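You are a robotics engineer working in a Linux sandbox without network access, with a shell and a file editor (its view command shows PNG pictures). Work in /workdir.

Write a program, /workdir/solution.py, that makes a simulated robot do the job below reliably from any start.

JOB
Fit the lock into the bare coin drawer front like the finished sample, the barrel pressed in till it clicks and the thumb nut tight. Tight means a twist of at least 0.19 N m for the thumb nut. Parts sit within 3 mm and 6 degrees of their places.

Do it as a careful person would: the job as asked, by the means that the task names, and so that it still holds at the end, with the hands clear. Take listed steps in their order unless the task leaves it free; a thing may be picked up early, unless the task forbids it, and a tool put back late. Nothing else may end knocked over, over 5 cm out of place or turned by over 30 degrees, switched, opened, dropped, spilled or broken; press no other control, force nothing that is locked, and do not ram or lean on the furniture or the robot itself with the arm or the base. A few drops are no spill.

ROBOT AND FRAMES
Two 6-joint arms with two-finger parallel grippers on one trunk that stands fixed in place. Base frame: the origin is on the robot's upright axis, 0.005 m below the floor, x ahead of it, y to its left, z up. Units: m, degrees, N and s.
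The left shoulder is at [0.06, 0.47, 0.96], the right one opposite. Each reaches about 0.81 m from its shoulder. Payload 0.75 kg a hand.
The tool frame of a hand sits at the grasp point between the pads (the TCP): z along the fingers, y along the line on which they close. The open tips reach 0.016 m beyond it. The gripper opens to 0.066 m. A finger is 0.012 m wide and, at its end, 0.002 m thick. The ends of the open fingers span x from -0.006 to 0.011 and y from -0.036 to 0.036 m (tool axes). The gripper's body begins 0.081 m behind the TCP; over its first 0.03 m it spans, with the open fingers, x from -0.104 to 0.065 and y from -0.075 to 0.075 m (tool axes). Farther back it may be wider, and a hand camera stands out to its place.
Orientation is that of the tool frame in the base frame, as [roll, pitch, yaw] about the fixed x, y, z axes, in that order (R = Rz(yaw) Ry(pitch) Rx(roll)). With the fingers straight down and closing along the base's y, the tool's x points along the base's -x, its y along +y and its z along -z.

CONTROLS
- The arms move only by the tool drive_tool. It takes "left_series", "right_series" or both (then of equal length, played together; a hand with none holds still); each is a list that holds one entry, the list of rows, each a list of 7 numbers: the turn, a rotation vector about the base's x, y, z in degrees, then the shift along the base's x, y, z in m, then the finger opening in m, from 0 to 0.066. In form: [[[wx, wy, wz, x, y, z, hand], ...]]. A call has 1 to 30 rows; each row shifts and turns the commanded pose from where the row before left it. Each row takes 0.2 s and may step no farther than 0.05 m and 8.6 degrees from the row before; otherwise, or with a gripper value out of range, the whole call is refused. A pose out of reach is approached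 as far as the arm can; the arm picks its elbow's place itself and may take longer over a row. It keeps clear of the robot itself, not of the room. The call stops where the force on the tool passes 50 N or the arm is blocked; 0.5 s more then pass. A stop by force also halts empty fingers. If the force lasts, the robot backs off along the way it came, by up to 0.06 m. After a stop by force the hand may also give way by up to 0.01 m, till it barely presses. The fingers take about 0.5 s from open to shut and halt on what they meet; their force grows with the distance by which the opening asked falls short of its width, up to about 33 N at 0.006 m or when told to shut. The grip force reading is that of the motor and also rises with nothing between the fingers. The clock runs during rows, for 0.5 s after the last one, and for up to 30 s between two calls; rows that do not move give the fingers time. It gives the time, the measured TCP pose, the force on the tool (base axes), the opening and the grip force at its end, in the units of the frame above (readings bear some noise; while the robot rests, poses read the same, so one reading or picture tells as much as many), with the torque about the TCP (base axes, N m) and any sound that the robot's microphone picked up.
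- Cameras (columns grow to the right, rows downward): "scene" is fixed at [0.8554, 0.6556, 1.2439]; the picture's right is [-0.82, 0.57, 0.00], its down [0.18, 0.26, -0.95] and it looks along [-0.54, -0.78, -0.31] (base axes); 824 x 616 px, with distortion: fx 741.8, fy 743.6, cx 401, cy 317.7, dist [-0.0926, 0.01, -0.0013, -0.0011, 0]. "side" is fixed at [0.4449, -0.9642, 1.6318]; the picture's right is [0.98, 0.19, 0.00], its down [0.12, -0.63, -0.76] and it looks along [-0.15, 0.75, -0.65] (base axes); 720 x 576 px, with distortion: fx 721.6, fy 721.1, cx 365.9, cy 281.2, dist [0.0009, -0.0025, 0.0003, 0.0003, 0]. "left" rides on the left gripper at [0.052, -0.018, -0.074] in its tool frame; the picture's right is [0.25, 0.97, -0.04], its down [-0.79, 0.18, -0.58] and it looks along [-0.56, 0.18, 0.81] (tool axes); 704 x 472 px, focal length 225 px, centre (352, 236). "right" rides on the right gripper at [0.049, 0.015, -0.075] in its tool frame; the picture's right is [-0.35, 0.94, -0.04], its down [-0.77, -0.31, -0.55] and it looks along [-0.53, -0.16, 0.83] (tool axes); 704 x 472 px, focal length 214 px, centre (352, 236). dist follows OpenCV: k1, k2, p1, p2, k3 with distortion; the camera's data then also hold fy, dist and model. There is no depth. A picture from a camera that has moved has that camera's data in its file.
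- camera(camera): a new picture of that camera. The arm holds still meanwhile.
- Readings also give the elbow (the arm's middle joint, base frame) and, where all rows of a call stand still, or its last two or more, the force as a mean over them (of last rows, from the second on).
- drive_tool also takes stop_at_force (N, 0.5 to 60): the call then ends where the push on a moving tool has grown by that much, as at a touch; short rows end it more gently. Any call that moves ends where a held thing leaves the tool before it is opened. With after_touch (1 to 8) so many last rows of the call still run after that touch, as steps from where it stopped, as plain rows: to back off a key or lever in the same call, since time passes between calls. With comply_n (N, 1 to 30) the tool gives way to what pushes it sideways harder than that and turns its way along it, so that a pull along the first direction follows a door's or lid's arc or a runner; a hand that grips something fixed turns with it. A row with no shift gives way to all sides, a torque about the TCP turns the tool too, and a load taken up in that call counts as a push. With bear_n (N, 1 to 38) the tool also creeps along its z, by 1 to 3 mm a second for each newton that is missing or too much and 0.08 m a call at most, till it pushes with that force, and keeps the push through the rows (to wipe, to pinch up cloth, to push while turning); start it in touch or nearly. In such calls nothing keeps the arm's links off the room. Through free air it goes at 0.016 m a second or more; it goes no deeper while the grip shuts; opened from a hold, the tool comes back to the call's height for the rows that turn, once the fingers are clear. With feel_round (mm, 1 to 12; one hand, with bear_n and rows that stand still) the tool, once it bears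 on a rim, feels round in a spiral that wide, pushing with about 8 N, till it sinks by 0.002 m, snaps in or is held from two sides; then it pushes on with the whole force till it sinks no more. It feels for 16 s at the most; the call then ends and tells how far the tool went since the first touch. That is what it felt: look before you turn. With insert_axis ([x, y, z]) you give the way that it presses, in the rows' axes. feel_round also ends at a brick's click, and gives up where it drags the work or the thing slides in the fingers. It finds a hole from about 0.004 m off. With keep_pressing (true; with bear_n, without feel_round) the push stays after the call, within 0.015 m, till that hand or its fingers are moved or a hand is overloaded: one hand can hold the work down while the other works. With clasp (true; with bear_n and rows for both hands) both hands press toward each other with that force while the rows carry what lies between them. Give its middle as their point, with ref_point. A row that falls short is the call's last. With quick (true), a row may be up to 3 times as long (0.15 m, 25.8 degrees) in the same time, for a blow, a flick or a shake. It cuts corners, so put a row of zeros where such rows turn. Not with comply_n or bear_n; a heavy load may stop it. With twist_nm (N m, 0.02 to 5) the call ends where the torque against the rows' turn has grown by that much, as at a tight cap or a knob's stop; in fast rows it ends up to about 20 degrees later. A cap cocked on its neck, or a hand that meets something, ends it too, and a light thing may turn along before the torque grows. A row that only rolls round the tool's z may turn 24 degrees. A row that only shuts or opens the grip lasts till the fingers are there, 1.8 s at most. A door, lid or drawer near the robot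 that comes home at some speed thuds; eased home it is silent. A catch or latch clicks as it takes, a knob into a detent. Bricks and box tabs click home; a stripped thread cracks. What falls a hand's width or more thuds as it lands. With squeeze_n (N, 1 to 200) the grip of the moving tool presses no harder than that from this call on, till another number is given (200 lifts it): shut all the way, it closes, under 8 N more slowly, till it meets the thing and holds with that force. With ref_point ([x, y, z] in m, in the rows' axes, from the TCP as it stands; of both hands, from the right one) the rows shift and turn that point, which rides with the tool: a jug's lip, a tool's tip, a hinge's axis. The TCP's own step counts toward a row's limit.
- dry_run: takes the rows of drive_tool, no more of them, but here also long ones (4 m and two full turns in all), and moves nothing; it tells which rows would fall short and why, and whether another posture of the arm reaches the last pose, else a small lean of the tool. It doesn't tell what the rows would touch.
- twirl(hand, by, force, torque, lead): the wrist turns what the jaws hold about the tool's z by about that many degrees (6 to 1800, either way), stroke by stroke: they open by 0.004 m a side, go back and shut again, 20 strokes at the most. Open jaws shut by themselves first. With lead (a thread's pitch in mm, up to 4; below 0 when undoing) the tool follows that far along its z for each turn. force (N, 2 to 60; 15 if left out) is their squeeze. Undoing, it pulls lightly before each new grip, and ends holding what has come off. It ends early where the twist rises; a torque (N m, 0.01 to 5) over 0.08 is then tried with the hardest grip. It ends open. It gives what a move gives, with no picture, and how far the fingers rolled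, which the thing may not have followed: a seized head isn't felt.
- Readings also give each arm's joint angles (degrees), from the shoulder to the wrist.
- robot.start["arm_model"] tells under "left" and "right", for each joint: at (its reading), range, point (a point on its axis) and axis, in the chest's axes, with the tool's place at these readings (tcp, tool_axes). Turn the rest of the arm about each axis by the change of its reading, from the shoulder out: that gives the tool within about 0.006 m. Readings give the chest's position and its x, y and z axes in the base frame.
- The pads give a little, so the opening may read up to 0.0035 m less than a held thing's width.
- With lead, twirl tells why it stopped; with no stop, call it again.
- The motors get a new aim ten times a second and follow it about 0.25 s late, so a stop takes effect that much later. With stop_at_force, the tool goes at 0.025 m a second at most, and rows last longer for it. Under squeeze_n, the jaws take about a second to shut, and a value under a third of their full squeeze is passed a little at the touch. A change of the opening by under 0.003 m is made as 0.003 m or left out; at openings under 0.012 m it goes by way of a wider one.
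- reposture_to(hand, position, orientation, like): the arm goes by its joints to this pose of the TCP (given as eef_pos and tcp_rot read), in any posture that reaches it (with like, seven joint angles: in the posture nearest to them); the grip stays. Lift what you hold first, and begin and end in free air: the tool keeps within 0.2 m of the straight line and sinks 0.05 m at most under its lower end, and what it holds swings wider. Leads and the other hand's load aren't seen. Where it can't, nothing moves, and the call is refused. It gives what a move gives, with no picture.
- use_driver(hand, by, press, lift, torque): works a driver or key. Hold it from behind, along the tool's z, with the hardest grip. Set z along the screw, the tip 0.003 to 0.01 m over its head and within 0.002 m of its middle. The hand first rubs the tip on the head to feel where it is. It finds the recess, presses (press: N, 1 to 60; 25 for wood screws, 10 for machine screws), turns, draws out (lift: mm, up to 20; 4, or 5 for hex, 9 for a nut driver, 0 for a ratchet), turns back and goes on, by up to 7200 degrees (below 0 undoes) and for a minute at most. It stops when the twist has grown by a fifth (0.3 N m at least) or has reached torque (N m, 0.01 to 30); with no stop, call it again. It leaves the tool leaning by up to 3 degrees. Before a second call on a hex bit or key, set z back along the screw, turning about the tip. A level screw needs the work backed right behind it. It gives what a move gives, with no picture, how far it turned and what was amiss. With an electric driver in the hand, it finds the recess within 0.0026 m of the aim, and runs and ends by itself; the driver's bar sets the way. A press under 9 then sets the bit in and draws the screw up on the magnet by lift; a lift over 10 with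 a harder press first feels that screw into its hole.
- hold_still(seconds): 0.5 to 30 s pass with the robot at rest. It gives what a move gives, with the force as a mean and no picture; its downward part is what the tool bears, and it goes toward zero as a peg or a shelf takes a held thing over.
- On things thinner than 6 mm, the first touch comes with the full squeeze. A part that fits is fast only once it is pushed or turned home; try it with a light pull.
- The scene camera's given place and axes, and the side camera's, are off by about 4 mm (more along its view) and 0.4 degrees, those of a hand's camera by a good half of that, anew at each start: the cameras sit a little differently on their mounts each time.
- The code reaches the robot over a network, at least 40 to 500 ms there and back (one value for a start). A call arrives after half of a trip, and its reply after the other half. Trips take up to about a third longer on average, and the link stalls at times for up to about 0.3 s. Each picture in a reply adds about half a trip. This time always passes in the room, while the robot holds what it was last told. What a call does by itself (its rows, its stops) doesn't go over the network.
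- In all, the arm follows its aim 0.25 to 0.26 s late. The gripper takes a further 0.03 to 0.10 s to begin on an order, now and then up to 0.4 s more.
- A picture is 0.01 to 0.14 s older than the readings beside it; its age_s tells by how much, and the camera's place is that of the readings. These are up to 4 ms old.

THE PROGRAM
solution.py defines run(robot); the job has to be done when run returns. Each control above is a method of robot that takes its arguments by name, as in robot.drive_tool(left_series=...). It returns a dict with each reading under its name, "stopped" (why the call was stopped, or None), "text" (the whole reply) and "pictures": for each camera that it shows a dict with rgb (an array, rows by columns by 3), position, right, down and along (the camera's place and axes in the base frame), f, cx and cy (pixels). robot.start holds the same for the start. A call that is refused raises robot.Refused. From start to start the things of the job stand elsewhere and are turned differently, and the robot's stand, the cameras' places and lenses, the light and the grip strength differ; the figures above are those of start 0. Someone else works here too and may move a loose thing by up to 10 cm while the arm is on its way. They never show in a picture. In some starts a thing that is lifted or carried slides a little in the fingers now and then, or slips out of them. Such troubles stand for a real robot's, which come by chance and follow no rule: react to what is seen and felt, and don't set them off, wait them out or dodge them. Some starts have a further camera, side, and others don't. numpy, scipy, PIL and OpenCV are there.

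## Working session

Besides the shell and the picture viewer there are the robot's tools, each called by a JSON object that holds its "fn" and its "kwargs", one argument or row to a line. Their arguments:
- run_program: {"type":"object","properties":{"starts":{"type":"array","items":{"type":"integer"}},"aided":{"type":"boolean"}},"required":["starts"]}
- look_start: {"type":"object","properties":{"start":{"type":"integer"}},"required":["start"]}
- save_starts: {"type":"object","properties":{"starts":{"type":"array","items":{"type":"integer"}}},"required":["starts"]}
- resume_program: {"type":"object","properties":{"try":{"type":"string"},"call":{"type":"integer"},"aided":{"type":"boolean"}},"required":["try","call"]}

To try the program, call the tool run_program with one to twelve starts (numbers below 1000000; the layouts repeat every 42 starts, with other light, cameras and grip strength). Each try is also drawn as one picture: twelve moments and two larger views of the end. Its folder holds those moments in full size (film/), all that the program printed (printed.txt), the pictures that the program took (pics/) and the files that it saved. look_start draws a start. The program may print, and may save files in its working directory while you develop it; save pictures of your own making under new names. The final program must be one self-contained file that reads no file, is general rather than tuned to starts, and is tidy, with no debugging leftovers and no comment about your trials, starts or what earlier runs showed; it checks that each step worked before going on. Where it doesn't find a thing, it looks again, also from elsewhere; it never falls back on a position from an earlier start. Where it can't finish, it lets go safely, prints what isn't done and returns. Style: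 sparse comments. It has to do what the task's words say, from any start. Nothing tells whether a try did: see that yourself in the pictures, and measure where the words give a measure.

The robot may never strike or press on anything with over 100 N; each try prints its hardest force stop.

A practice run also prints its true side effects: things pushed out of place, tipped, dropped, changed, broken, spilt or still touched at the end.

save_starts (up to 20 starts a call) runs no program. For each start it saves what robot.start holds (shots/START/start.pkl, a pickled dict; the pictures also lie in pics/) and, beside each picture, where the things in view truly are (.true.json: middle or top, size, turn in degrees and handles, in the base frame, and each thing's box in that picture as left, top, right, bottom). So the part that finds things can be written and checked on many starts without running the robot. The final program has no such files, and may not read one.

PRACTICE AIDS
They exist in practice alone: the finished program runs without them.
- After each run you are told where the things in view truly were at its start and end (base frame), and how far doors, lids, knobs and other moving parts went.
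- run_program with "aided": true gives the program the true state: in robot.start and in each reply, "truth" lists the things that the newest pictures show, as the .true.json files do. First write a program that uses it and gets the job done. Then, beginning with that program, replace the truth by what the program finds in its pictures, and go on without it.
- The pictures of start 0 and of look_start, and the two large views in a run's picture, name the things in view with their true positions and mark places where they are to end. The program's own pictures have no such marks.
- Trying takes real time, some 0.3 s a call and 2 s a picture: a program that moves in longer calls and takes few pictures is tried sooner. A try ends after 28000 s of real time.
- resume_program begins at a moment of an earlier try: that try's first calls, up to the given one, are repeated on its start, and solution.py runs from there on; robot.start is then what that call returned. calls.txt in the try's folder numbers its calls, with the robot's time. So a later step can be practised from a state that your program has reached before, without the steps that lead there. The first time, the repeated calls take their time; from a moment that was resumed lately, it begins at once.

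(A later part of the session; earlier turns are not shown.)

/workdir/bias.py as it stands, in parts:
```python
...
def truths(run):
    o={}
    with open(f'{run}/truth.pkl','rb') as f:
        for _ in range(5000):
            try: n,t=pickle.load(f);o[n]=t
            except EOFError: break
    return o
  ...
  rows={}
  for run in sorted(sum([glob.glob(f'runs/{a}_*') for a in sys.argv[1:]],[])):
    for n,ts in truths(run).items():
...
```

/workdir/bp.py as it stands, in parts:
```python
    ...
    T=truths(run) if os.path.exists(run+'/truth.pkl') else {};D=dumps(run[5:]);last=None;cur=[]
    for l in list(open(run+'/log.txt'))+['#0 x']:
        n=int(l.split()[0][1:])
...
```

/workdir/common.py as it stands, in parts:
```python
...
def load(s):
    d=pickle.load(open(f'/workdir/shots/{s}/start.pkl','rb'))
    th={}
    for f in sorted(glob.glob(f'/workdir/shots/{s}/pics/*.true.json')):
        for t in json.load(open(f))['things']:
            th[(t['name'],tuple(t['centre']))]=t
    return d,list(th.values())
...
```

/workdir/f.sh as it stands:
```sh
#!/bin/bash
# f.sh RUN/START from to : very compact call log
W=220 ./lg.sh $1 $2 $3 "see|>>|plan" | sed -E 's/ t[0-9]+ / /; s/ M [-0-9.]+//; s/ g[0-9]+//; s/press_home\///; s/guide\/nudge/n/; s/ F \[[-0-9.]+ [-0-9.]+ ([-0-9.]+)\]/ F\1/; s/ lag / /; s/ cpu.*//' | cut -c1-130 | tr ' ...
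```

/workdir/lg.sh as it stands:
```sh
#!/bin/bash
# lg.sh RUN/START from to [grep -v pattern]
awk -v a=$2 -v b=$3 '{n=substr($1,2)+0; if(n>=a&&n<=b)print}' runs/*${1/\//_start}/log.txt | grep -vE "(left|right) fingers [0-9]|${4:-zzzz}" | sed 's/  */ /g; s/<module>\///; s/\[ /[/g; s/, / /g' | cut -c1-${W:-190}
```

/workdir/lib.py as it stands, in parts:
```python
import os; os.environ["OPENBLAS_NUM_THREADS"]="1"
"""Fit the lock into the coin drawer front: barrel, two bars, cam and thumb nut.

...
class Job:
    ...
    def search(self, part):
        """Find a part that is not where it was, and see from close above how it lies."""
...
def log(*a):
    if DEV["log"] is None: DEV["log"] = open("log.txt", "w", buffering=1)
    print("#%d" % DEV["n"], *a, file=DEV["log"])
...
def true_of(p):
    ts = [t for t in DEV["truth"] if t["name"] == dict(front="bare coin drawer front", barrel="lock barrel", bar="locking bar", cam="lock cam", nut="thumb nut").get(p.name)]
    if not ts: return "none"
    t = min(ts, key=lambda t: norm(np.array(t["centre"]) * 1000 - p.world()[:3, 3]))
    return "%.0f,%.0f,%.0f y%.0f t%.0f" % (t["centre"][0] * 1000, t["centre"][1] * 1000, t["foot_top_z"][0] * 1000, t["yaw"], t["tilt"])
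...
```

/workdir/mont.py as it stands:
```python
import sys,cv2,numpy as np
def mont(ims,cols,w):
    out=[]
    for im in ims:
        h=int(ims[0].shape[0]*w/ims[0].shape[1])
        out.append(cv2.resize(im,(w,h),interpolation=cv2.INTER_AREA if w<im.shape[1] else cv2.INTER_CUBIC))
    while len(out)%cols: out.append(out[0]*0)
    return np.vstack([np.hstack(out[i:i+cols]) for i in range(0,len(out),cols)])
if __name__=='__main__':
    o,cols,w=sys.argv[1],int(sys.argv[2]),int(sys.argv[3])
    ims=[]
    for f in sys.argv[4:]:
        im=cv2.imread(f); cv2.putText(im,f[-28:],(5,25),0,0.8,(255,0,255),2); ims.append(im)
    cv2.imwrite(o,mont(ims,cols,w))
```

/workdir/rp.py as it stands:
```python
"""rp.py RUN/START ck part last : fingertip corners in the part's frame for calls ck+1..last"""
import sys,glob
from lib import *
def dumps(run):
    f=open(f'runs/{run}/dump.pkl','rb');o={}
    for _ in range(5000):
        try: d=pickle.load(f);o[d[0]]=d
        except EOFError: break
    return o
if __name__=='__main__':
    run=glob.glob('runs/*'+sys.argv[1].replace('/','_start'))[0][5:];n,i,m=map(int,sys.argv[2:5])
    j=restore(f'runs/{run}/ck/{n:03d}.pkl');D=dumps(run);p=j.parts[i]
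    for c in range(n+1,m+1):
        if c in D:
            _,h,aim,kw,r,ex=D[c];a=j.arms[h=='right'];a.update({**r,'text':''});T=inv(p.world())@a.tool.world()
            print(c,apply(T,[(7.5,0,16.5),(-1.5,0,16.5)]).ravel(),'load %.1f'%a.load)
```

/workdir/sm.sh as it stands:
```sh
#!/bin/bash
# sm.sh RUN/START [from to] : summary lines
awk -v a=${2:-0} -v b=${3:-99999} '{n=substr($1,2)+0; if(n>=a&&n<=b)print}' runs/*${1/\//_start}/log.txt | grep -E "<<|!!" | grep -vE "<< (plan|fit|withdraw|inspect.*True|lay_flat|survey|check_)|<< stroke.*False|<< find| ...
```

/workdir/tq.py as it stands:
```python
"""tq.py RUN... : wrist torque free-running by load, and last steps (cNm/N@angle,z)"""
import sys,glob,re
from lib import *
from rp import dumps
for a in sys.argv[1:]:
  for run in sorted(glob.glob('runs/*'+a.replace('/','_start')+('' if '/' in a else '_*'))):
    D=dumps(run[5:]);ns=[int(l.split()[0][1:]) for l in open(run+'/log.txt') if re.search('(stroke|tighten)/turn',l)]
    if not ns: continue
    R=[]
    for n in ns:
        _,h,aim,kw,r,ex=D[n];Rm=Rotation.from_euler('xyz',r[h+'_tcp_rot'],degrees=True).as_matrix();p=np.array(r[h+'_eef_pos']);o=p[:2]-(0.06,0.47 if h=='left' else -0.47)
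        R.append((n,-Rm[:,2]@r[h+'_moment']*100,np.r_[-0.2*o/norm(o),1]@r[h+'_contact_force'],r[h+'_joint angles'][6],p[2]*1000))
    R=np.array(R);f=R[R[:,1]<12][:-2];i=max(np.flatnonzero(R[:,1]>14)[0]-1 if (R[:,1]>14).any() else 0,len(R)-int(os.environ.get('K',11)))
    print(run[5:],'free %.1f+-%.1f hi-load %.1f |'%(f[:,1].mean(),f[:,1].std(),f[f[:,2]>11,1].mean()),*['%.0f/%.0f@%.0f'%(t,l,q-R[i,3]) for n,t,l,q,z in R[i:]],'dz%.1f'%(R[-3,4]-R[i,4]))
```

View /workdir/runs/029_start35/film.png

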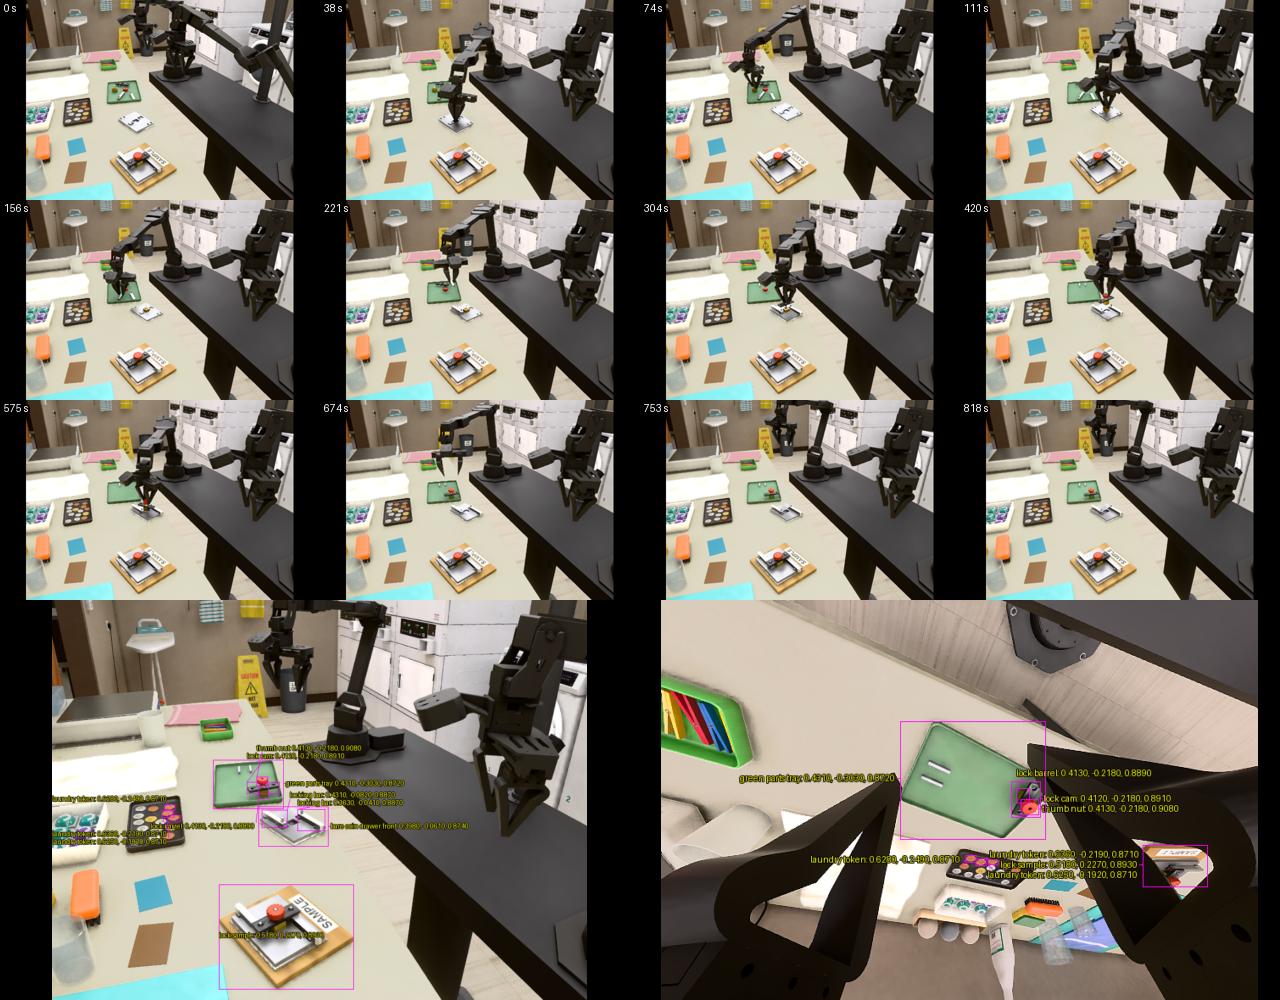

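```bash
cd /workdir && cat > nz.py <<'E'
import sys,glob,re
from lib import *
from bias import truths
for run in sorted(sum([glob.glob(f'runs/{a}_*') for a in sys.argv[1:]],[])):
    T=truths(run);o=[];k=None
    for l in open(run+'/log.txt'):
        n=int(l.split()[0][1:])
        m=re.search(r' k([01]\.\d+)',l)
        if m:k=float(m.group(1))
        if re.search('<< insert .* nut',l) and len(o)<2:
            t={x['name']:np.array(x['centre'])*1000 for x in T[max(i for i in T if i<=n)]}
            o.append('k%.3f '%k+re.sub(' +',' ',l.split('rel')[-1].split('cpu')[0])[:28]+' T%.0f'%(t.get('thumb nut',np.zeros(3))-t['bare coin drawer front'])[2])
        if '<< upright' in l:
            t={x['name']:np.array(x['centre'])*1000 for x in T[max(i for i in T if i<=n)]}
            o.append(re.sub(' +',' ',l.split('upright')[1].split('cpu')[0])+' T%.0f'%(t.get('thumb nut',np.zeros(3))-t['bare coin drawer front'])[2])
    print(run[5:].replace('_start','/'),*o)
E
python nz.py 029 2>&1 | tail -14; python bias.py 029 2>&1 | grep mean
```

```text
029/1 k0.983  [ -0.1 0.6 35.5 0.0 -0.0 11 T34  True [ 1.1 -0.3 31.7 -1.5 0.9 -0.1] turns 6.56  T28
029/12 k0.929  [ 0.0 0.8 35.6 -0.0 0.0 -67 T31  True [-1.2 -0.1 30.4 -0.7 -1.5 0.0] turns 5.07  T26
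029/17 k1.038  [ 1.0 1.0 40.1 1.4 1.5 -44. T-1 k1.038  [ 1.0 1.6 39.6 0.4 0.8 -68. T-1
029/21 k1.006  [ 2.0 1.9 37.7 0.1 -0.4 -90 T34 k1.005  [ -0.4 2.1 35.6 -0.0 -0.0 - T34  True [ 0.3 0.3 29.9 -0.4 -0.0 -0.0] turns 5.22  T28
029/22 k0.962  [-0.0 -0.5 35.6 -0.0 0.0 89 T32  True [-0.1 0.0 29.4 0.3 1.0 0.0] turns 5.74  T26
029/24 k0.944  [ -0.3 -0.6 36.6 -2.6 -0.7  T33  False [ 2.9 -0.3 32.8 -0.2 0.8 -0.1] turns 6.72  T26  True [ 0.8 0.8 30.5 0.5 0.6 0.0] turns 6.79  T26
029/26 k1.012  [ 0.7 1.6 39.1 -0.2 -0.1 -8 T36 k1.012  [ 0.0 1.7 39.1 -2.0 1.2 -89 T36
029/28 k0.965  [ 0.3 -0.4 37.5 -0.1 -0.1 9 T34  True [ 0.4 0.2 29.9 -0.2 0.6 0.0] turns 6.88  T28
029/29 k0.922  [ -0.2 0.1 35.5 -0.0 -0.1 - T31  True [-0.6 0.6 29.6 -0.1 -1.1 -0.0] turns 5.97  T26
029/30 k0.942  [ 0.2 1.6 35.6 -0.0 -0.1 -6 T31 k0.941  [ 0.0 1.0 35.6 -0.0 -0.0 -6 T31  True [-0.4 0.2 30.6 -0.3 0.1 0.0] turns 5.36  T26
029/35 k0.967  [ 0.8 -1.0 39.0 0.5 1.0 90. T33 k0.967  [ 1.1 -0.9 39.5 0.2 0.8 90. T33
029/6 k0.977  [-1.3 -1.0 37.2 0.0 0.1 67. T33  True [ 0.5 0.5 30.2 0.0 0.1 0.0] turns 6.32  T27
('bar', 'l') mean [ 0.1  0.1  0.4 -0.1  0.6]
('bar', 'r') mean [-0.5 -0.2  0.6 -0.2  0.1]
('barrel', 'l') mean [-0.2 -0.1  0.5  0.0  0.6]
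('barrel', 'r') mean [-0.1  0.1  0.9 -0.6  0.5]
('cam', 'l') mean [-0.1  0.2  0.7 -0.1 18.7]
('cam', 'r') mean [-0.6  0.1  0.7 -0.0  1.0]
('nut', 'l') mean [-0.3 -0.2  0.2  0.0  1.1]
('nut', 'r') mean [0.6 0.3 1.8 0.0 0.7]
```

```bash
cd /workdir && for s in 1 6 12 21 22 24 28 29 30; do echo "== $s"; ./sm.sh 029/$s | sed -E 's/#[0-9]+ (pick|down) . [a-z]+ (#)/\2/g; s/#[0-9]+ (pick|down) . [a-z]+ (#)/\2/g'; done; K=14 python tq.py 029 | cut -c1-260
```

```text
== 1
#30 draw_near [452.0 102.7] -18 #72 rise/move !! SLIP #73 pick L barrel False #77 search barrel [369.9 52.6 851.0] 95 TIPPED1 TRUE 366,66,854 y-85 t90 #102 rise/move !! None ['left: row 2 (row 2: joint 5 at its end (1 is at the shoulder); short by 0.01 m and 0. #102 insert L barrel False [384.5 204.2 852.0] 135 TIPPED1 #103 rise/move !! None ['left: row 2 (row 2: joint 5 at its end (1 is at the shoulder); short by 0.017 m and 0 #107 rise/move !! None ['left: row 1 (row 1: joint 5 at its end (1 is at the shoulder); short by 0.008 m and 0 #108 inspect barrel False [392.3 194.1 851.9] 132 #109 rise/move !! None ['left: row 1 (row 1: joint 5 at its end (1 is at the shoulder); short by 0.007 m and 0 #114 search barrel [393.6 194.3 852.2] 135 TRUE 389,199,854 y135 t0 #156 insert L barrel [0.1 -0.0 4.6 -0.1 -0.1 -89.4] #299 insert L bar [-30.4 -26.5 11.9 -0.0 0.0 -179.9] #376 insert L bar [30.8 26.9 12.0 0.0 0.1 -0.5] #397 travel/move !! SLIP #404 search cam [356.3 -37.9 861.7] 4 PROP9 TRUE 355,-35,858 y-86 t171 #435 search cam [389.6 -55.5 857.9] 1 TRUE 388,-53,858 y-89 t180 #504 insert L cam [1.1 0.1 23.7 -0.0 0.1 89.7] #571 insert L nut [-0.1 0.6 35.5 0.0 -0.0 112.4] #865 stroke turns 6.56 #872 upright [1.1 -0.3 31.7 -1.5 0.9 -0.1] turns 6.56 
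== 6
#87 insert L barrel [-0.3 0.0 4.6 -0.1 -0.1 -89.5] #198 insert L bar [31.7 27.5 12.1 -0.0 -0.1 -0.0] #295 insert L bar [-30.3 -26.9 11.8 -0.0 0.1 179.5] #380 insert L cam [-0.4 -0.2 23.8 0.0 -0.0 -91.0] #458 insert L nut [-1.3 -1.0 37.2 0.0 0.1 67.7] #770 stroke turns 6.32 #776 upright [0.5 0.5 30.2 0.0 0.1 0.0] turns 6.32 
== 12
#10 pick R barrel False #16 search barrel [389.8 -120.6 864.9] 4 TRUE 396,-123,869 y5 t0 #86 insert L barrel [0.8 0.5 4.6 0.1 0.1 0.4] #211 insert L bar [-31.4 -27.5 12.0 -0.0 -0.0 179.9] #293 insert L bar [32.0 27.9 12.0 0.1 0.0 0.1] #379 insert L cam [0.4 0.3 23.9 -0.0 0.1 90.0] #469 insert L nut [0.0 0.8 35.6 -0.0 0.0 -67.6] #673 stroke turns 5.07 #679 upright [-1.2 -0.1 30.4 -0.7 -1.5 0.0] turns 5.07 
== 21
#30 draw_near [417.8 68.5] -17 #117 insert L barrel [0.4 0.5 4.6 0.0 0.0 0.4] #235 insert L bar False [33.8 27.4 12.7 -0.1 0.4 -0.5] #349 insert L bar [30.7 26.8 12.0 0.0 -0.0 -0.0] #452 insert L bar [-31.0 -26.4 12.1 -0.1 -0.1 179.8] #551 insert L cam [-0.1 -0.5 23.8 -0.0 -0.0 90.1] #606 pick L nut False #611 search nut [364.1 5.7 860.7] -0 PROP5 TRUE 363,2,860 y-22 t0 #644 search nut [397.9 -105.7 861.1] -0 TRUE 393,-103,864 y-21 t0 #768 insert L nut False [2.0 1.9 37.7 0.1 -0.4 -90.1] #820 insert L nut [-0.4 2.1 35.6 -0.0 -0.0 -67.8] #1078 stroke turns 5.22 #1086 upright [0.3 0.3 29.9 -0.4 -0.0 -0.0] turns 5.22 
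== 22
#96 insert L barrel [-0.7 -0.9 4.6 0.0 -0.0 179.1] #172 insert L bar [32.1 27.1 11.9 -0.0 -0.0 -0.1] #257 insert L bar [-30.5 -27.2 11.9 0.0 -0.0 -179.7] #336 insert L cam [-0.7 -0.4 23.7 0.0 0.0 89.4] #415 insert L nut [-0.0 -0.5 35.6 -0.0 0.0 89.9] #663 stroke turns 5.74 #669 upright [-0.1 0.0 29.4 0.3 1.0 0.0] turns 5.74 
== 24
#49 pick R barrel False #53 search barrel [458.2 -94.1 857.7] -40 TRUE 462,-91,859 y48 t0 #134 insert L barrel [-0.1 -0.3 4.5 -0.1 0.1 -179.0] #151 rise/move !! SLIP #152 pick R bar False #156 search bar [487.1 -28.4 858.8] -22 TRUE 491,-28,859 y-22 t0 #294 insert L bar [32.2 26.9 11.9 0.0 -0.0 -0.5] #367 insert L bar [-30.8 -26.3 12.0 0.1 -0.0 179.8] #373 search cam [442.0 -147.4 868.3] -31 PROP8 TRUE 444,-148,867 y59 t0 #403 search cam [442.6 -59.4 860.1] 133 TRUE 446,-59,859 y-138 t0 #497 insert L cam [0.4 0.3 23.9 0.0 -0.0 89.9] #502 search nut [408.7 -64.0 860.7] 0 TRUE 412,-62,859 y-13 t0 #559 insert L nut [-0.3 -0.6 36.6 -2.6 -0.7 112.1] #873 stroke turns 6.72 #879 upright False [2.9 -0.3 32.8 -0.2 0.8 -0.1] turns 6.72 #909 stroke turns 6.79 #916 upright [0.8 0.8 30.5 0.5 0.6 0.0] turns 6.79 
== 28
#94 insert L barrel [0.3 0.1 4.6 -0.0 0.2 -179.7] #187 insert L bar [-32.4 -27.6 12.0 -0.0 0.0 180.0] #287 insert L bar [30.8 26.9 12.0 -0.1 0.0 -0.1] #371 insert L cam [0.4 0.7 23.8 -0.0 0.1 90.6] #454 insert L nut [0.3 -0.4 37.5 -0.1 -0.1 90.0] #738 stroke turns 6.88 #744 upright [0.4 0.2 29.9 -0.2 0.6 0.0] turns 6.88 
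== 29
#101 insert L barrel [-0.0 0.4 4.6 -0.0 0.0 0.3] #189 insert L bar [-30.9 -27.2 11.9 -0.0 0.0 179.9] #274 insert L bar False [30.8 29.9 12.0 -0.0 -0.0 0.2] #333 insert L bar [30.9 27.1 11.9 -0.0 -0.0 -0.2] #414 insert L cam [-0.2 -0.4 23.6 -0.0 -0.1 90.1] #461 insert L nut [-0.2 0.1 35.5 -0.0 -0.1 -67.7] #716 stroke turns 5.97 #722 upright [-0.6 0.6 29.6 -0.1 -1.1 -0.0] turns 5.97 
== 30
#94 insert L barrel [0.1 -0.0 4.5 0.0 -0.1 0.2] #111 pick L bar False #116 search bar [414.9 -7.8 860.9] 86 TRUE 411,1,862 y86 t0 #200 insert L bar [30.6 26.7 11.9 -0.0 -0.0 0.1] #304 insert L bar [-31.1 -27.1 12.0 0.1 -0.1 -179.7] #380 insert L cam [0.3 1.0 23.8 -0.0 0.1 89.8] #457 insert L nut [0.2 1.6 35.6 -0.0 -0.1 -67.6] #569 insert L nut [0.0 1.0 35.6 -0.0 -0.0 -67.2] #868 stroke turns 5.36 #875 upright [-0.4 0.2 30.6 -0.3 0.1 0.0] turns 5.36 
029_start1 free 3.2+-2.2 hi-load 3.8 | 13/11@0 32/13@-15 34/18@-19 37/21@-22 32/20@-27 21/21@-31 23/24@-35 29/25@-39 30/25@-42 39/27@-46 10/23@-44 1/17@-42 dz-6.5
029_start12 free 3.8+-3.3 hi-load 7.8 | 16/18@0 11/18@-4 14/25@-8 19/23@-11 23/23@-15 27/24@-19 31/27@-22 36/26@-26 32/23@-30 34/23@-34 38/24@-39 46/31@-42 -6/22@-42 -18/19@-40 dz-0.8
029_start21 free 1.8+-2.6 hi-load 2.3 | 3/10@0 15/10@-15 22/15@-19 23/17@-21 40/9@272 44/13@268 -12/14@269 -21/12@271 dz-0.1
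029_start22 free 2.5+-3.5 hi-load 3.2 | 10/13@0 18/13@-15 22/18@-19 28/23@-22 24/22@-26 27/25@-30 38/22@-33 38/24@-37 38/24@-41 43/23@-44 -8/18@-44 -24/13@-42 dz-0.9
029_start24 free 1.3+-4.0 hi-load 2.4 | 30/14@0 33/17@-4 38/19@-7 41/23@-11 41/23@-14 49/27@-18 -6/18@-18 -21/12@-16 25/10@209 35/17@206 42/19@203 51/24@200 -6/21@201 -20/16@202 dz0.1
029_start28 free 3.1+-2.1 hi-load 2.6 | 9/12@0 22/11@-16 24/14@-19 31/20@-23 31/21@-27 34/22@-31 42/20@-34 4/16@-33 -6/14@-31 dz-2.5
029_start29 free 3.7+-3.0 hi-load 5.2 | 16/16@0 11/18@-4 14/20@-8 10/22@-12 18/15@-27 21/20@-31 27/21@-35 24/21@-38 35/25@-42 38/23@-46 40/23@-50 44/23@-54 -15/16@-53 -14/13@-52 dz-0.4
029_start30 free 3.8+-3.0 hi-load 5.5 | 13/11@0 28/9@-16 33/14@-19 36/17@-21 29/10@270 35/15@266 29/18@262 19/19@257 1/20@252 35/18@238 32/8@271 39/11@267 -14/13@268 -17/11@270 dz4.2
029_start6 free 2.8+-2.8 hi-load 3.5 | 13/12@0 22/13@-15 29/19@-19 29/20@-23 34/24@-27 30/23@-31 38/23@-34 44/23@-38 -18/21@-38 -18/16@-35 dz-1.3
```

```bash
cd /workdir && ./lg.sh 029/30 457 500 | grep -vE "guide/nudge" | cut -c1-150 | head -50; ./f.sh 029/30 458 482;  ./f.sh 029/1 96 116 | cut -c1-2500
```

```text
#457 see left front 0.51/0.51 d [-0.0 0.0 0.1] [-0.0 0.1 0.3] k0.942
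#457 see left nut 0.41/0.44 d [-0.1 -0.2 0.0] [-1.2 0.7 0.1] k0.942
#457 rel nut [0.2 1.6 35.6 -0.0 -0.1 -67.6]
#457 << insert left nut True [449.4 165.1 889.3] 12 rel [0.2 1.6 35.6 -0.0 -0.1 -67.6] cpu 1.0
#457 >> stroke
#458 take_nut/move t594 [445.6 168.4 940.3] lag [0.5 1.2 1.9] F [-9.3 6.8 -2.4] M -0.01 w36.7 g0
#460 see left front 0.29/0.29 --
#460 see left nut 0.41/0.45 d [-0.2 -0.2 -0.0] [-0.4 -0.1 0.8] k0.941
#460 rel nut [0.2 1.6 35.6 -0.1 -0.1 -67.6]
#460 TRUE front [447.0 170.0 866.0] -100 mb nut [446.0 171.0 897.0] -98 cam -100/1 barrel 80/2
#461 take_nut/grip t596 [446.6 169.6 926.9] lag [-0.3 0.1 12.3] F [10.2 -8.0 -0.4] M -0.01 w36.7 g0
#462 rise/move t598 [447.2 170.8 965.8] lag [-0.6 -1.2 4.0] F [-7.1 5.3 -3.4] M -0.02 w36.7 g0
#462 >> check_fitted
#463 travel/move t604 [469.3 168.8 961.4] lag [1.0 0.3 2.0] F [-10.4 7.3 -2.7] M 0.03 w59.7 g0
#464 see left front 0.45/0.46 d [0.2 -0.2 -0.5] [0.3 0.8 -2.7] k0.941
#464 TRUE front [447.0 170.0 866.0] -100 mb nut [446.0 171.0 897.0] -98 cam -100/1 barrel 80/2
#465 see left front 0.46/0.48 d [-0.0 -0.0 -0.1] [-0.0 0.0 -0.0] k0.941
#465 see left nut 0.42/0.49 d [-1.2 -0.1 0.1] [0.1 0.8 2.3] k0.941
#465 rel nut [0.9 1.9 38.0 -1.3 -0.2 -67.5]
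#465 TRUE front [447.0 170.0 866.0] -100 mb nut [446.0 171.0 897.0] -98 cam -100/1 barrel 80/2
#465 << check_fitted cpu 0.4
#465 << stroke turns 0.00 False cpu 0.7
#465 >> stroke
#466 travel/move t611 [447.5 171.4 957.6] lag [-2.4 -1.2 12.5] F [11.1 -8.4 -0.2] M -0.04 w59.7 g0
#467 see left front 0.35/0.34 d [0.2 0.0 0.2] [0.1 0.6 -1.0] k0.941
#467 TRUE front [447.0 170.0 866.0] -100 mb nut [446.0 171.0 897.0] -98 cam -100/1 barrel 80/2
#468 take_nut/move t613 [444.6 171.3 927.4] lag [0.2 -0.7 12.1] F [10.9 -7.7 0.8] M -0.04 w36.7 g0
#469 take_nut/move t615 [444.4 171.1 932.7] lag [0.4 -0.5 13.8] F [10.5 -8.3 -1.2] M 0.0 w36.7 g0
#471 see left front 0.31/0.28 --
#471 see left nut 0.42/0.43 d [-0.6 -1.1 0.1] [0.4 -0.8 0.5] k0.941
#471 rel nut [0.8 1.7 38.2 -1.8 -1.2 -67.4]
#471 TRUE front [447.0 170.0 866.0] -100 mb nut [446.0 171.0 897.0] -98 cam -100/1 barrel 80/2
#472 take_nut/grip t617 [443.8 170.3 931.9] lag [1.1 0.2 13.1] F [10.7 -7.7 0.2] M 0.01 w36.7 g0
#473 rise/move t619 [443.1 171.1 959.1] lag [0.8 -0.9 15.7] F [1.8 -0.8 -4.3] M -0.01 w36.7 g0
#473 >> check_fitted
#474 travel/move t625 [466.8 167.5 958.4] lag [2.8 1.7 1.9] F [-9.6 7.4 -2.4] M 0.02 w59.7 g0
#475 see left front 0.43/0.44 d [0.0 -0.0 -0.3] [0.2 0.0 -0.1] k0.941
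#475 TRUE front [447.0 170.0 866.0] -100 mb nut [446.0 171.0 897.0] -98 cam -100/1 barrel 80/2
#476 see left front 0.44/0.44 d [0.0 0.0 -0.1] [0.0 0.0 -0.0] k0.941
#476 see left nut 0.49/0.52 d [-0.3 -0.2 0.4] [-0.2 0.0 0.5] k0.941
#476 rel nut [0.8 1.8 38.7 -2.1 -1.3 -66.9]
#476 TRUE front [447.0 170.0 866.0] -100 mb nut [446.0 171.0 897.0] -98 cam -100/1 barrel 80/2
#477 travel/move t628 [472.6 167.3 939.4] lag [-0.9 0.2 -1.1] F [1.8 0.0 3.4] M 0.02 w59.7 g0
#478 see left front 0.52/0.53 d [-0.1 0.3 0.2] [0.6 -0.1 0.6] k0.941
#478 TRUE front [447.0 170.0 866.0] -100 mb nut [446.0 171.0 897.0] -98 cam -100/1 barrel 80/2
#479 see left front 0.51/0.51 d [-0.1 -0.0 0.0] [-0.1 0.0 0.1] k0.941
#479 see left nut 0.47/0.49 d [0.0 -0.0 -0.1] [0.1 0.0 0.2] k0.941
#479 rel nut [0.6 1.8 38.8 -1.9 -1.4 -67.0]
#479 TRUE front [447.0 170.0 866.0] -100 mb nut [446.0 171.0 897.0] -98 cam -100/1 barrel 80/2
#479 << check_fitted cpu 0.8
#458 take_nut/move [445.6 168.4 940.3] [0.5 1.2 1.9] F-2.4 w36.7 #459 n [446.6 169.1 927.6] [-0.3 0.6 11.6] F0.5 w36.7 #460 rel nut [0.2 1.6 35.6 -0.1 -0.1 -67.6] #460 TRUE front [447.0 170.0 866.0] -100 mb nut [446.0 171.0 897.0] -98 cam -100/1 barrel 80/2 #461 take_nut/grip [446.6 169.6 926.9] [-0.3 0.1 12.3] F-0.4 w36.7 #462 rise/move [447.2 170.8 965.8] [-0.6 -1.2 4.0] F-3.4 w36.7 #463 travel/move [469.3 168.8 961.4] [1.0 0.3 2.0] F-2.7 w59.7 #464 TRUE front [447.0 170.0 866.0] -100 mb nut [446.0 171.0 897.0] -98 cam -100/1 barrel 80/2 #465 rel nut [0.9 1.9 38.0 -1.3 -0.2 -67.5] #465 TRUE front [447.0 170.0 866.0] -100 mb nut [446.0 171.0 897.0] -98 cam -100/1 barrel 80/2 #465 << check_fitted #465 << stroke turns 0.00 False #466 travel/move [447.5 171.4 957.6] [-2.4 -1.2 12.5] F-0.2 w59.7 #467 TRUE front [447.0 170.0 866.0] -100 mb nut [446.0 171.0 897.0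] -98 cam -100/1 barrel 80/2 #468 take_nut/move [444.6 171.3 927.4] [0.2 -0.7 12.1] F0.8 w36.7 #469 take_nut/move [444.4 171.1 932.7] [0.4 -0.5 13.8] F-1.2 w36.7 #470 n [443.6 170.5 932.3] [1.3 -0.0 12.7] F-0.5 w36.7 #471 rel nut [0.8 1.7 38.2 -1.8 -1.2 -67.4] #471 TRUE front [447.0 170.0 866.0] -100 mb nut [446.0 171.0 897.0] -98 cam -100/1 barrel 80/2 #472 take_nut/grip [443.8 170.3 931.9] [1.1 0.2 13.1] F0.2 w36.7 #473 rise/move [443.1 171.1 959.1] [0.8 -0.9 15.7] F-4.3 w36.7 #474 travel/move [466.8 167.5 958.4] [2.8 1.7 1.9] F-2.4 w59.7 #475 TRUE front [447.0 170.0 866.0] -100 mb nut [446.0 171.0 897.0] -98 cam -100/1 barrel 80/2 #476 rel nut [0.8 1.8 38.7 -2.1 -1.3 -66.9] #476 TRUE front [447.0 170.0 866.0] -100 mb nut [446.0 171.0 897.0] -98 cam -100/1 barrel 80/2 #477 travel/move [472.6 167.3 939.4] [-0.9 0.2 -1.1] F3.4 w59.7 #478 TRUE front [447.0 170.0 866.0] -100 mb nut [446.0 171.0 897.0] -98 cam -100/1 barrel 80/2 #479 rel nut [0.6 1.8 38.8 -1.9 -1.4 -67.0] #479 TRUE front [447.0 170.0 866.0] -100 mb nut [446.0 171.0 897.0] -98 cam -100/1 barrel 80/2 #479 << check_fitted #479 << stroke turns 0.00 False #480 rise/move [472.3 167.1 959.8] [0.3 0.2 1.8] F-3.3 w59.7 #481 travel/move [448.2 168.5 982.3] [-1.9 1.3 12.2] F1.9 w59.7 #482 rel nut [0.6 1.8 38.9 -1.8 -1.2 -67.1] 

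#97 n [396.0 199.5 886.6] [-0.5 1.0 -4.8] F2.2 w18.7 #98 n [395.9 199.6 886.3] [-0.6 0.5 -6.9] F6.3 w18.7 #99 let_go/relax [395.8 199.5 886.2] [0.1 0.1 1.1] F-0.2 w18.7 #100 let_go/grip [396.1 199.9 886.2] [-0.2 -0.3 1.1] F0.8 w24.8 #101 rise/move [395.2 200.6 917.5] [1.0 -0.4 11.7] F-4.8 w24.8 #102 rise/move [394.5 202.1 925.9] [0.9 -1.0 39.6] F-4.2 w59.7 !! None ['left hand out of reach approached as far as the arm can:  #102 << set_down left barrel [384.5 204.2 852.0] 135 TIPPED1 #102 << insert left barrel False [384.5 204.2 852.0] 135 TIPPED1 #103 rise/move [394.0 201.9 934.8] [0.6 0.4 22.2] F-0.7 w59.7 !! None ['left hand out of reach approached as far as the arm can: r #104 << find barrel False [384.5 204.2 852.0] 135 TIPPED1 #106 << find barrel True [392.3 194.1 851.9] 132 #107 rise/move [393.3 202.3 937.3] [0.7 -0.3 19.8] F-2.2 w59.7 !! None ['left hand out of reach approached as far as the arm can:  #108 << find barrel False [392.3 194.1 851.9] 132 #108 << inspect barrel False [392.3 194.1 851.9] 132 #109 rise/move [393.1 202.9 941.0] [0.2 -0.5 16.1] F-1.3 w59.7 !! None ['left hand out of reach approached as far as the arm can:  #110 << find barrel False [392.3 194.1 851.9] 132 #111 travel/move [324.6 211.4 1014.0] [-0.5 0.1 -7.0] F2.1 w59.7 #112 << find barrel True [393.1 193.0 851.8] 137 #113 travel/move [407.8 196.3 946.7] [5.8 -1.1 -9.7] F0.1 w59.7 #114 << find barrel True [393.6 194.3 852.2] 135 #114 << inspect barrel True [393.6 194.3 852.2] 135 #114 << search barrel [393.6 194.3 852.2] 135 TRUE 389,199,854 y135 #115 travel/move [392.8 203.8 965.6] [-2.6 0.0 0.1] F-0.2 w59.7 
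```

```bash
cd /workdir && python - <<'E'
from lib import *
from rp import dumps
s=pickle.load(open('shots/0/start.pkl','rb'));print(s['arm_model']['left']['range'])
D=dumps('029_start1')
for n in (92,94,98,101,102,103,107,109,111): 
    if n in D: print(n,D[n][4]['left_joint angles'],D[n][4]['left_tcp_rot'],D[n][5])
E
python ov.py 029/30 460 471 467 475 2>&1 | tail -3
```

```text
[[-175.0, 175.0], [-104.0, 70.0], [0.0, 0.0], [2.0, 178.0], [-175.0, 175.0], [-105.0, 126.0], [-175.0, 175.0]]
92 [42.4, 24.0, 0.0, 102.1, 48.4, 35.8, -73.6] [-173.9, 37.3, 101.9] []
94 [42.4, 17.4, 0.0, 97.5, 37.8, 44.7, -60.2] [-173.5, 36.1, 102.2] []
98 [39.1, 50.9, 0.0, 51.9, -0.8, 118.5, -2.9] [-178.5, -41.2, 137.6] []
101 [39.2, 50.1, 0.0, 48.1, -1.2, 124.5, -3.7] [-178.2, -42.6, 136.7] []
102 [39.3, 49.2, 0.0, 48.0, -1.5, 125.3, -4.1] [-178.3, -42.5, 136.4] ['left hand out of reach, approached as far as the arm can: row 2 (row 2: joint 5 at its end (1 is at the shoulder); short by 0.01 m and 0.0 degrees)']
103 [39.3, 48.0, 0.0, 48.2, -1.5, 125.5, -4.2] [-178.3, -41.6, 136.2] ['left hand out of reach, approached as far as the arm can: row 2 (row 2: joint 5 at its end (1 is at the shoulder); short by 0.017 m and 0.0 degrees)']
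107 [39.3, 47.8, 0.0, 48.2, -1.5, 125.8, -4.3] [-178.3, -41.7, 136.2] ['left hand out of reach, approached as far as the arm can: row 1 (row 1: joint 5 at its end (1 is at the shoulder); short by 0.008 m and 0.0 degrees)']
109 [39.3, 47.2, 0.0, 48.4, -1.5, 125.8, -4.3] [-178.3, -41.4, 136.2] ['left hand out of reach, approached as far as the arm can: row 1 (row 1: joint 5 at its end (1 is at the shoulder); short by 0.007 m and 0.0 degrees)']
111 [43.2, 3.8, 0.0, 94.2, 2.2, 83.8, 0.6] [-177.9, -1.9, 137.8] []
```

View /workdir/tmp/a.png

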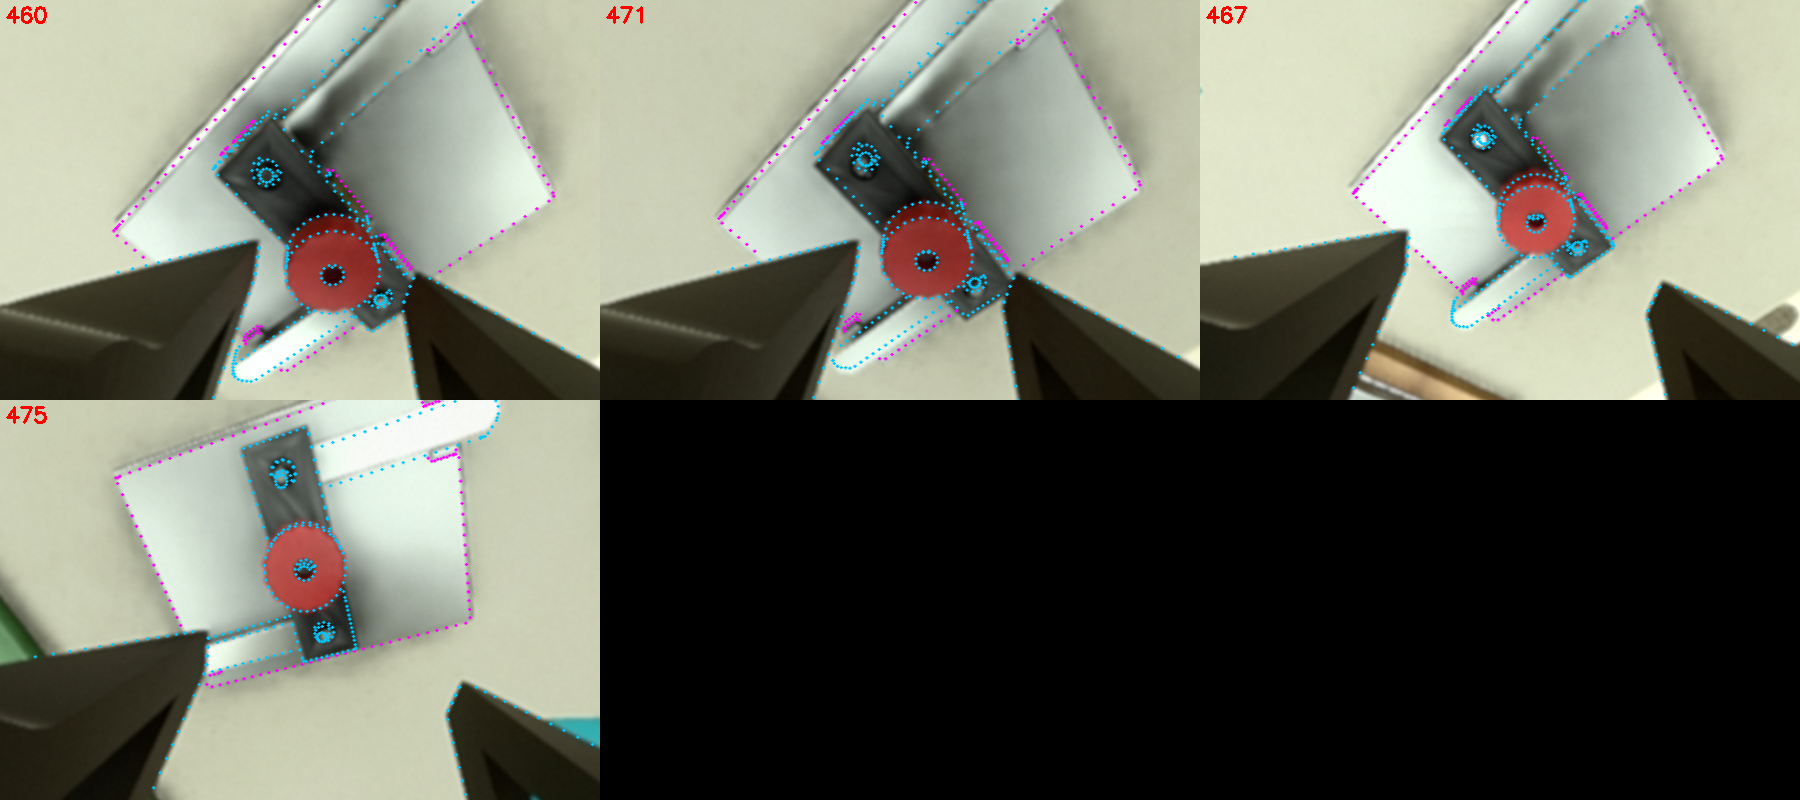

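```bash
cd /workdir && cat > sc.py <<'E'
"""sc.py RUN.. : per camera: percentiles of match scores"""
import sys,glob,re,numpy as np
rows=[]
for run in sorted(sum([glob.glob(f'runs/{a}_*') for a in sys.argv[1:]],[])):
    S={}
    for l in open(run+'/log.txt'):
        m=re.search(r'see (left|right) (?:left |right )?([a-z]+) ([-0-9./]+)',l)
        if m: S.setdefault(m[1],{}).setdefault(m[2],[]).append(max(map(float,m[3].split('/'))))
    for c,d in S.items():
        if len(d.get('front',[]))>10: rows.append((np.median(d['fingers']),run[5:].replace('_start','/')+c[0]+' '+' '.join('%s %d/%d/%d'%(k[:5],*np.percentile(d[k],[0,20,50])*100) for k in ('fingers','front','barrel','bar','cam','nut') if k in d)))
for r in sorted(rows):print(r[1])
E
python sc.py 026 028 029
```

```text
029/30l finge 61/61/61 front 28/38/45 barre 31/36/44 bar 18/39/44 cam 36/41/42 nut 35/39/42
028/18l finge 67/67/67 front 33/39/44 barre 44/44/49 bar 4/46/51 cam 41/48/57 nut 41/42/44
026/2l finge 70/70/70 front 35/43/49 barre 41/43/45 bar 28/40/47 cam 46/48/56 nut 37/44/44
026/33l finge 71/71/71 front 34/41/46 barre 41/46/47 bar 32/43/50 cam 46/52/57 nut 37/41/45
029/28l finge 71/71/71 front 40/43/46 barre 44/44/49 bar 42/44/47 cam 52/53/55 nut 40/44/48
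026/20r finge 72/72/72 front 41/46/54 barre 46/46/53 bar 38/45/54 cam 45/54/57 nut 36/39/43
026/8l finge 73/73/73 front 0/28/39 barre 32/39/43 bar 40/40/44
028/10l finge 73/73/73 front 27/40/51 barre 37/44/49 bar 0/45/50 cam 44/46/50 nut 44/45/50
028/16l finge 73/73/73 front 38/49/52 barre 38/40/51 bar 35/48/50 cam 42/43/51 nut 38/46/49
028/8l finge 73/73/73 front 34/40/43 barre 39/39/44 bar 38/43/48 cam 46/47/53 nut 37/41/44
029/1l finge 73/73/73 front 32/41/49 barre 49/55/60 bar 43/45/50 cam 45/53/61 nut 37/39/43
026/27l finge 74/74/74 front 37/46/52 barre 52/56/56 bar 35/52/56 cam 53/56/58 nut 46/48/52
029/22l finge 74/74/74 front 37/42/50 barre 40/50/51 bar 40/47/51 cam 46/48/54 nut 36/39/44
028/4l finge 75/75/75 front 42/47/49 barre 46/47/49 bar 38/45/49 cam 47/49/52 nut 39/41/45
028/3l finge 76/76/76 front 39/42/46 barre 26/46/51 bar 13/49/56 cam 48/54/56 nut 38/45/48
029/21l finge 78/78/78 front 36/45/52 barre 41/45/47 bar 39/45/50 cam 46/48/55 nut 32/36/44
029/6l finge 78/78/78 front 39/43/53 barre 40/48/54 bar 41/45/53 cam 47/55/59 nut 37/42/49
026/20l finge 80/80/80 front 35/45/49 barre 47/49/56 bar 36/47/51 cam 49/50/57 nut 37/38/42
028/23l finge 80/80/80 front 15/49/55 barre 48/51/55 bar 48/50/57 cam 48/53/65 nut 40/43/48
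028/9l finge 80/80/80 front 40/45/51 barre 51/53/59 bar 44/47/51 cam 48/52/59 nut 34/40/43
029/17l finge 77/78/80 front 37/47/51 barre 9/43/47 bar 47/53/56 cam 30/40/54 nut 41/46/50
029/24l finge 81/81/81 front 32/45/50 barre 52/53/58 bar 50/54/55 cam 47/58/62 nut 38/42/49
029/26l finge 81/81/81 front 16/52/55 barre 8/35/44 bar 44/50/56 cam 26/38/56 nut 24/47/51
029/35r finge 82/82/82 front 43/48/52 barre 10/39/49 bar 42/45/52 cam 20/38/56 nut 39/47/48
029/12l finge 83/83/83 front 35/49/54 barre 42/46/46 bar 48/55/57 cam 49/51/66 nut 42/48/52
029/29l finge 84/84/84 front 41/48/56 barre 46/50/56 bar 34/49/54 cam 55/57/66 nut 44/48/51
026/13l finge 86/86/86 front 37/47/52 barre 50/50/54 bar 45/56/59 cam 46/52/65 nut 43/46/51
```

```bash
cd /workdir && cat ov.py | head -30; cat > t20.py <<'E'
import sys,glob
from lib import *
def blur(rgb):
    g=rgb.astype(np.float32).mean(2)
    m=[np.hypot(*np.gradient(cv2.GaussianBlur(g,(0,0),s))) for s in (0.6,2.5)]
    a,b=[np.percentile(x,q) for x,q in zip(m,(99.7,99.5))]
    return a/b
for run in "029_start30 028_start18 026_start2 026_start33 029_start28 028_start8 029_start1 029_start22 029_start21 029_start24 029_start12 029_start29 026_start13".split():
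    o=[];nz=[]
    for f in sorted(glob.glob(f'runs/{run}/ck/*.pic'))[::4]:
        n,c=pickle.load(open(f,'rb'))
        if n=='left':
            im=cv2.imdecode(c['rgb'],1);o.append(blur(im));g=im.astype(np.float32);nz.append(np.median(abs(g-cv2.GaussianBlur(g,(0,0),1))))
    print(run,'%.2f +- %.2f noise %.2f'%(np.mean(o),np.std(o),np.mean(nz)),c['f'],im.shape)
o=[]
for i in range(46):
    try: s=pickle.load(open(f'shots/{i}/start.pkl','rb'))
    except Exception: continue
    o+=[blur(np.asarray(s['pictures'][k]['rgb'])) for k in ('left','right')]
print(' '.join('%.2f'%x for x in sorted(o)))
E
python t20.py 2>&1 | tail -20
```

```text
"""ov.py RUN call call ... : overlays of the filter's state after each picture"""
import sys,glob,json
from lib import *
from mont import mont
def pic(run,n):
    p=f'/workdir/runs/{run}/ck/{n:03d}.pic'
    if os.path.exists(p): name,c=pickle.load(open(p,'rb'));c['rgb']=cv2.imdecode(c['rgb'],1);return name,c
    i=[int(l.split()[0]) for l in open(f'runs/{run}/calls.txt') if 'camera' in l].index(n)
    f=sorted(glob.glob(f'/workdir/runs/{run}/pics/*.png'))[4+i];c=json.load(open(f[:-3]+'json'));c['rgb']=cv2.imread(f)[...,::-1];return f.split('_')[-1][:-4],c
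def state(run,n,after=True):
    ns=sorted(int(f[-7:-4]) for f in glob.glob(f'/workdir/runs/{run}/ck/*.pkl'));m=([k for k in ns if k>=n]+[ns[-1]])[0] if after else n-1
    job=restore(f'/workdir/runs/{run}/ck/{m:03d}.pkl');name,c=pic(run,n);return job,View(c,[f for f in job.scene.frames if f.name==name][-1]),c
def draw(job,v,c,box=(200,70,300,200),s=2):
    o=cv2.warpAffine(c['rgb'][...,::-1],np.array([[s,0,-s*box[0]],[0,s,-s*box[1]]],float),(int(box[2]*s),int(box[3]*s)),flags=cv2.INTER_CUBIC)
    for f in job.scene.frames:
        if f.shape and f.parent:
            T=job.scene.predict(v,f)[0];e=v.outline(f.shape,T,job.scene.occluders(v,f))[0]
            for p in (v.project(apply(T,e[:,:3]))-box[:2])*s: cv2.circle(o,tuple((p*16).astype(int)),16,(255,0,255) if f.name=='front' else (255,200,0),-1,cv2.LINE_AA,4)
    return o
if __name__=='__main__':
    a=sys.argv[1:];kw={};cols=3
    if a[0]=='-f': a=a[1:];kw=dict(box=(0,0,704,472),s=1);cols=2
    if a[0]=='-z': a=a[1:];kw=dict(box=(270,130,165,130),s=4);cols=2
    run=glob.glob('runs/*'+a[0].replace('/','_start'))[0][5:];ims=[]
    for n in map(int,a[1:]):
        o=draw(*state(run,n),**kw);cv2.putText(o,str(n),(5,22),0,.7,(0,0,255),2);ims.append(o)
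    cv2.imwrite('tmp/a.png',mont(ims,min(cols,len(ims)),ims[0].shape[1]))
029_start30 2.17 +- 0.05 noise 0.45 208.8 (472, 704, 3)
028_start18 2.52 +- 0.06 noise 0.47 217.9 (472, 704, 3)
026_start2 2.41 +- 0.06 noise 0.43 235.8 (472, 704, 3)
026_start33 2.49 +- 0.06 noise 1.25 215.8 (472, 704, 3)
029_start28 2.50 +- 0.04 noise 0.55 203.5 (472, 704, 3)
028_start8 2.36 +- 0.06 noise 0.54 219.7 (472, 704, 3)
029_start1 2.60 +- 0.06 noise 0.47 242.2 (472, 704, 3)
029_start22 2.72 +- 0.06 noise 0.47 227.7 (472, 704, 3)
029_start21 2.59 +- 0.04 noise 0.87 245.4 (472, 704, 3)
029_start24 3.23 +- 0.09 noise 0.91 221.8 (472, 704, 3)
029_start12 3.23 +- 0.12 noise 0.87 210.2 (472, 704, 3)
029_start29 2.98 +- 0.09 noise 0.56 237.5 (472, 704, 3)
026_start13 3.21 +- 0.08 noise 0.82 208.6 (472, 704, 3)
2.11 2.14 2.15 2.20 2.20 2.26 2.26 2.28 2.34 2.34 2.37 2.39 2.41 2.42 2.42 2.43 2.43 2.46 2.46 2.47 2.48 2.49 2.49 2.50 2.51 2.51 2.52 2.52 2.53 2.56 2.56 2.57 2.58 2.59 2.60 2.61 2.61 2.63 2.64 2.64 2.65 2.65 2.66 2.67 2.70 2.70 2.72 2.72 2.73 2.73 2.74 2.74 2.76 2.76 2.77 2.77 2.79 2.80 2.80 2.82 2.83 2.85 2.85 2.86 2.86 2.87 2.89 2.92 2.93 2.94 2.96 2.97 3.03 3.03 3.05 3.07 3.08 3.09 3.10 3.13 3.13 3.16 3.17 3.17 3.17 3.20 3.21 3.23 3.27 3.28 3.29 3.35
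```

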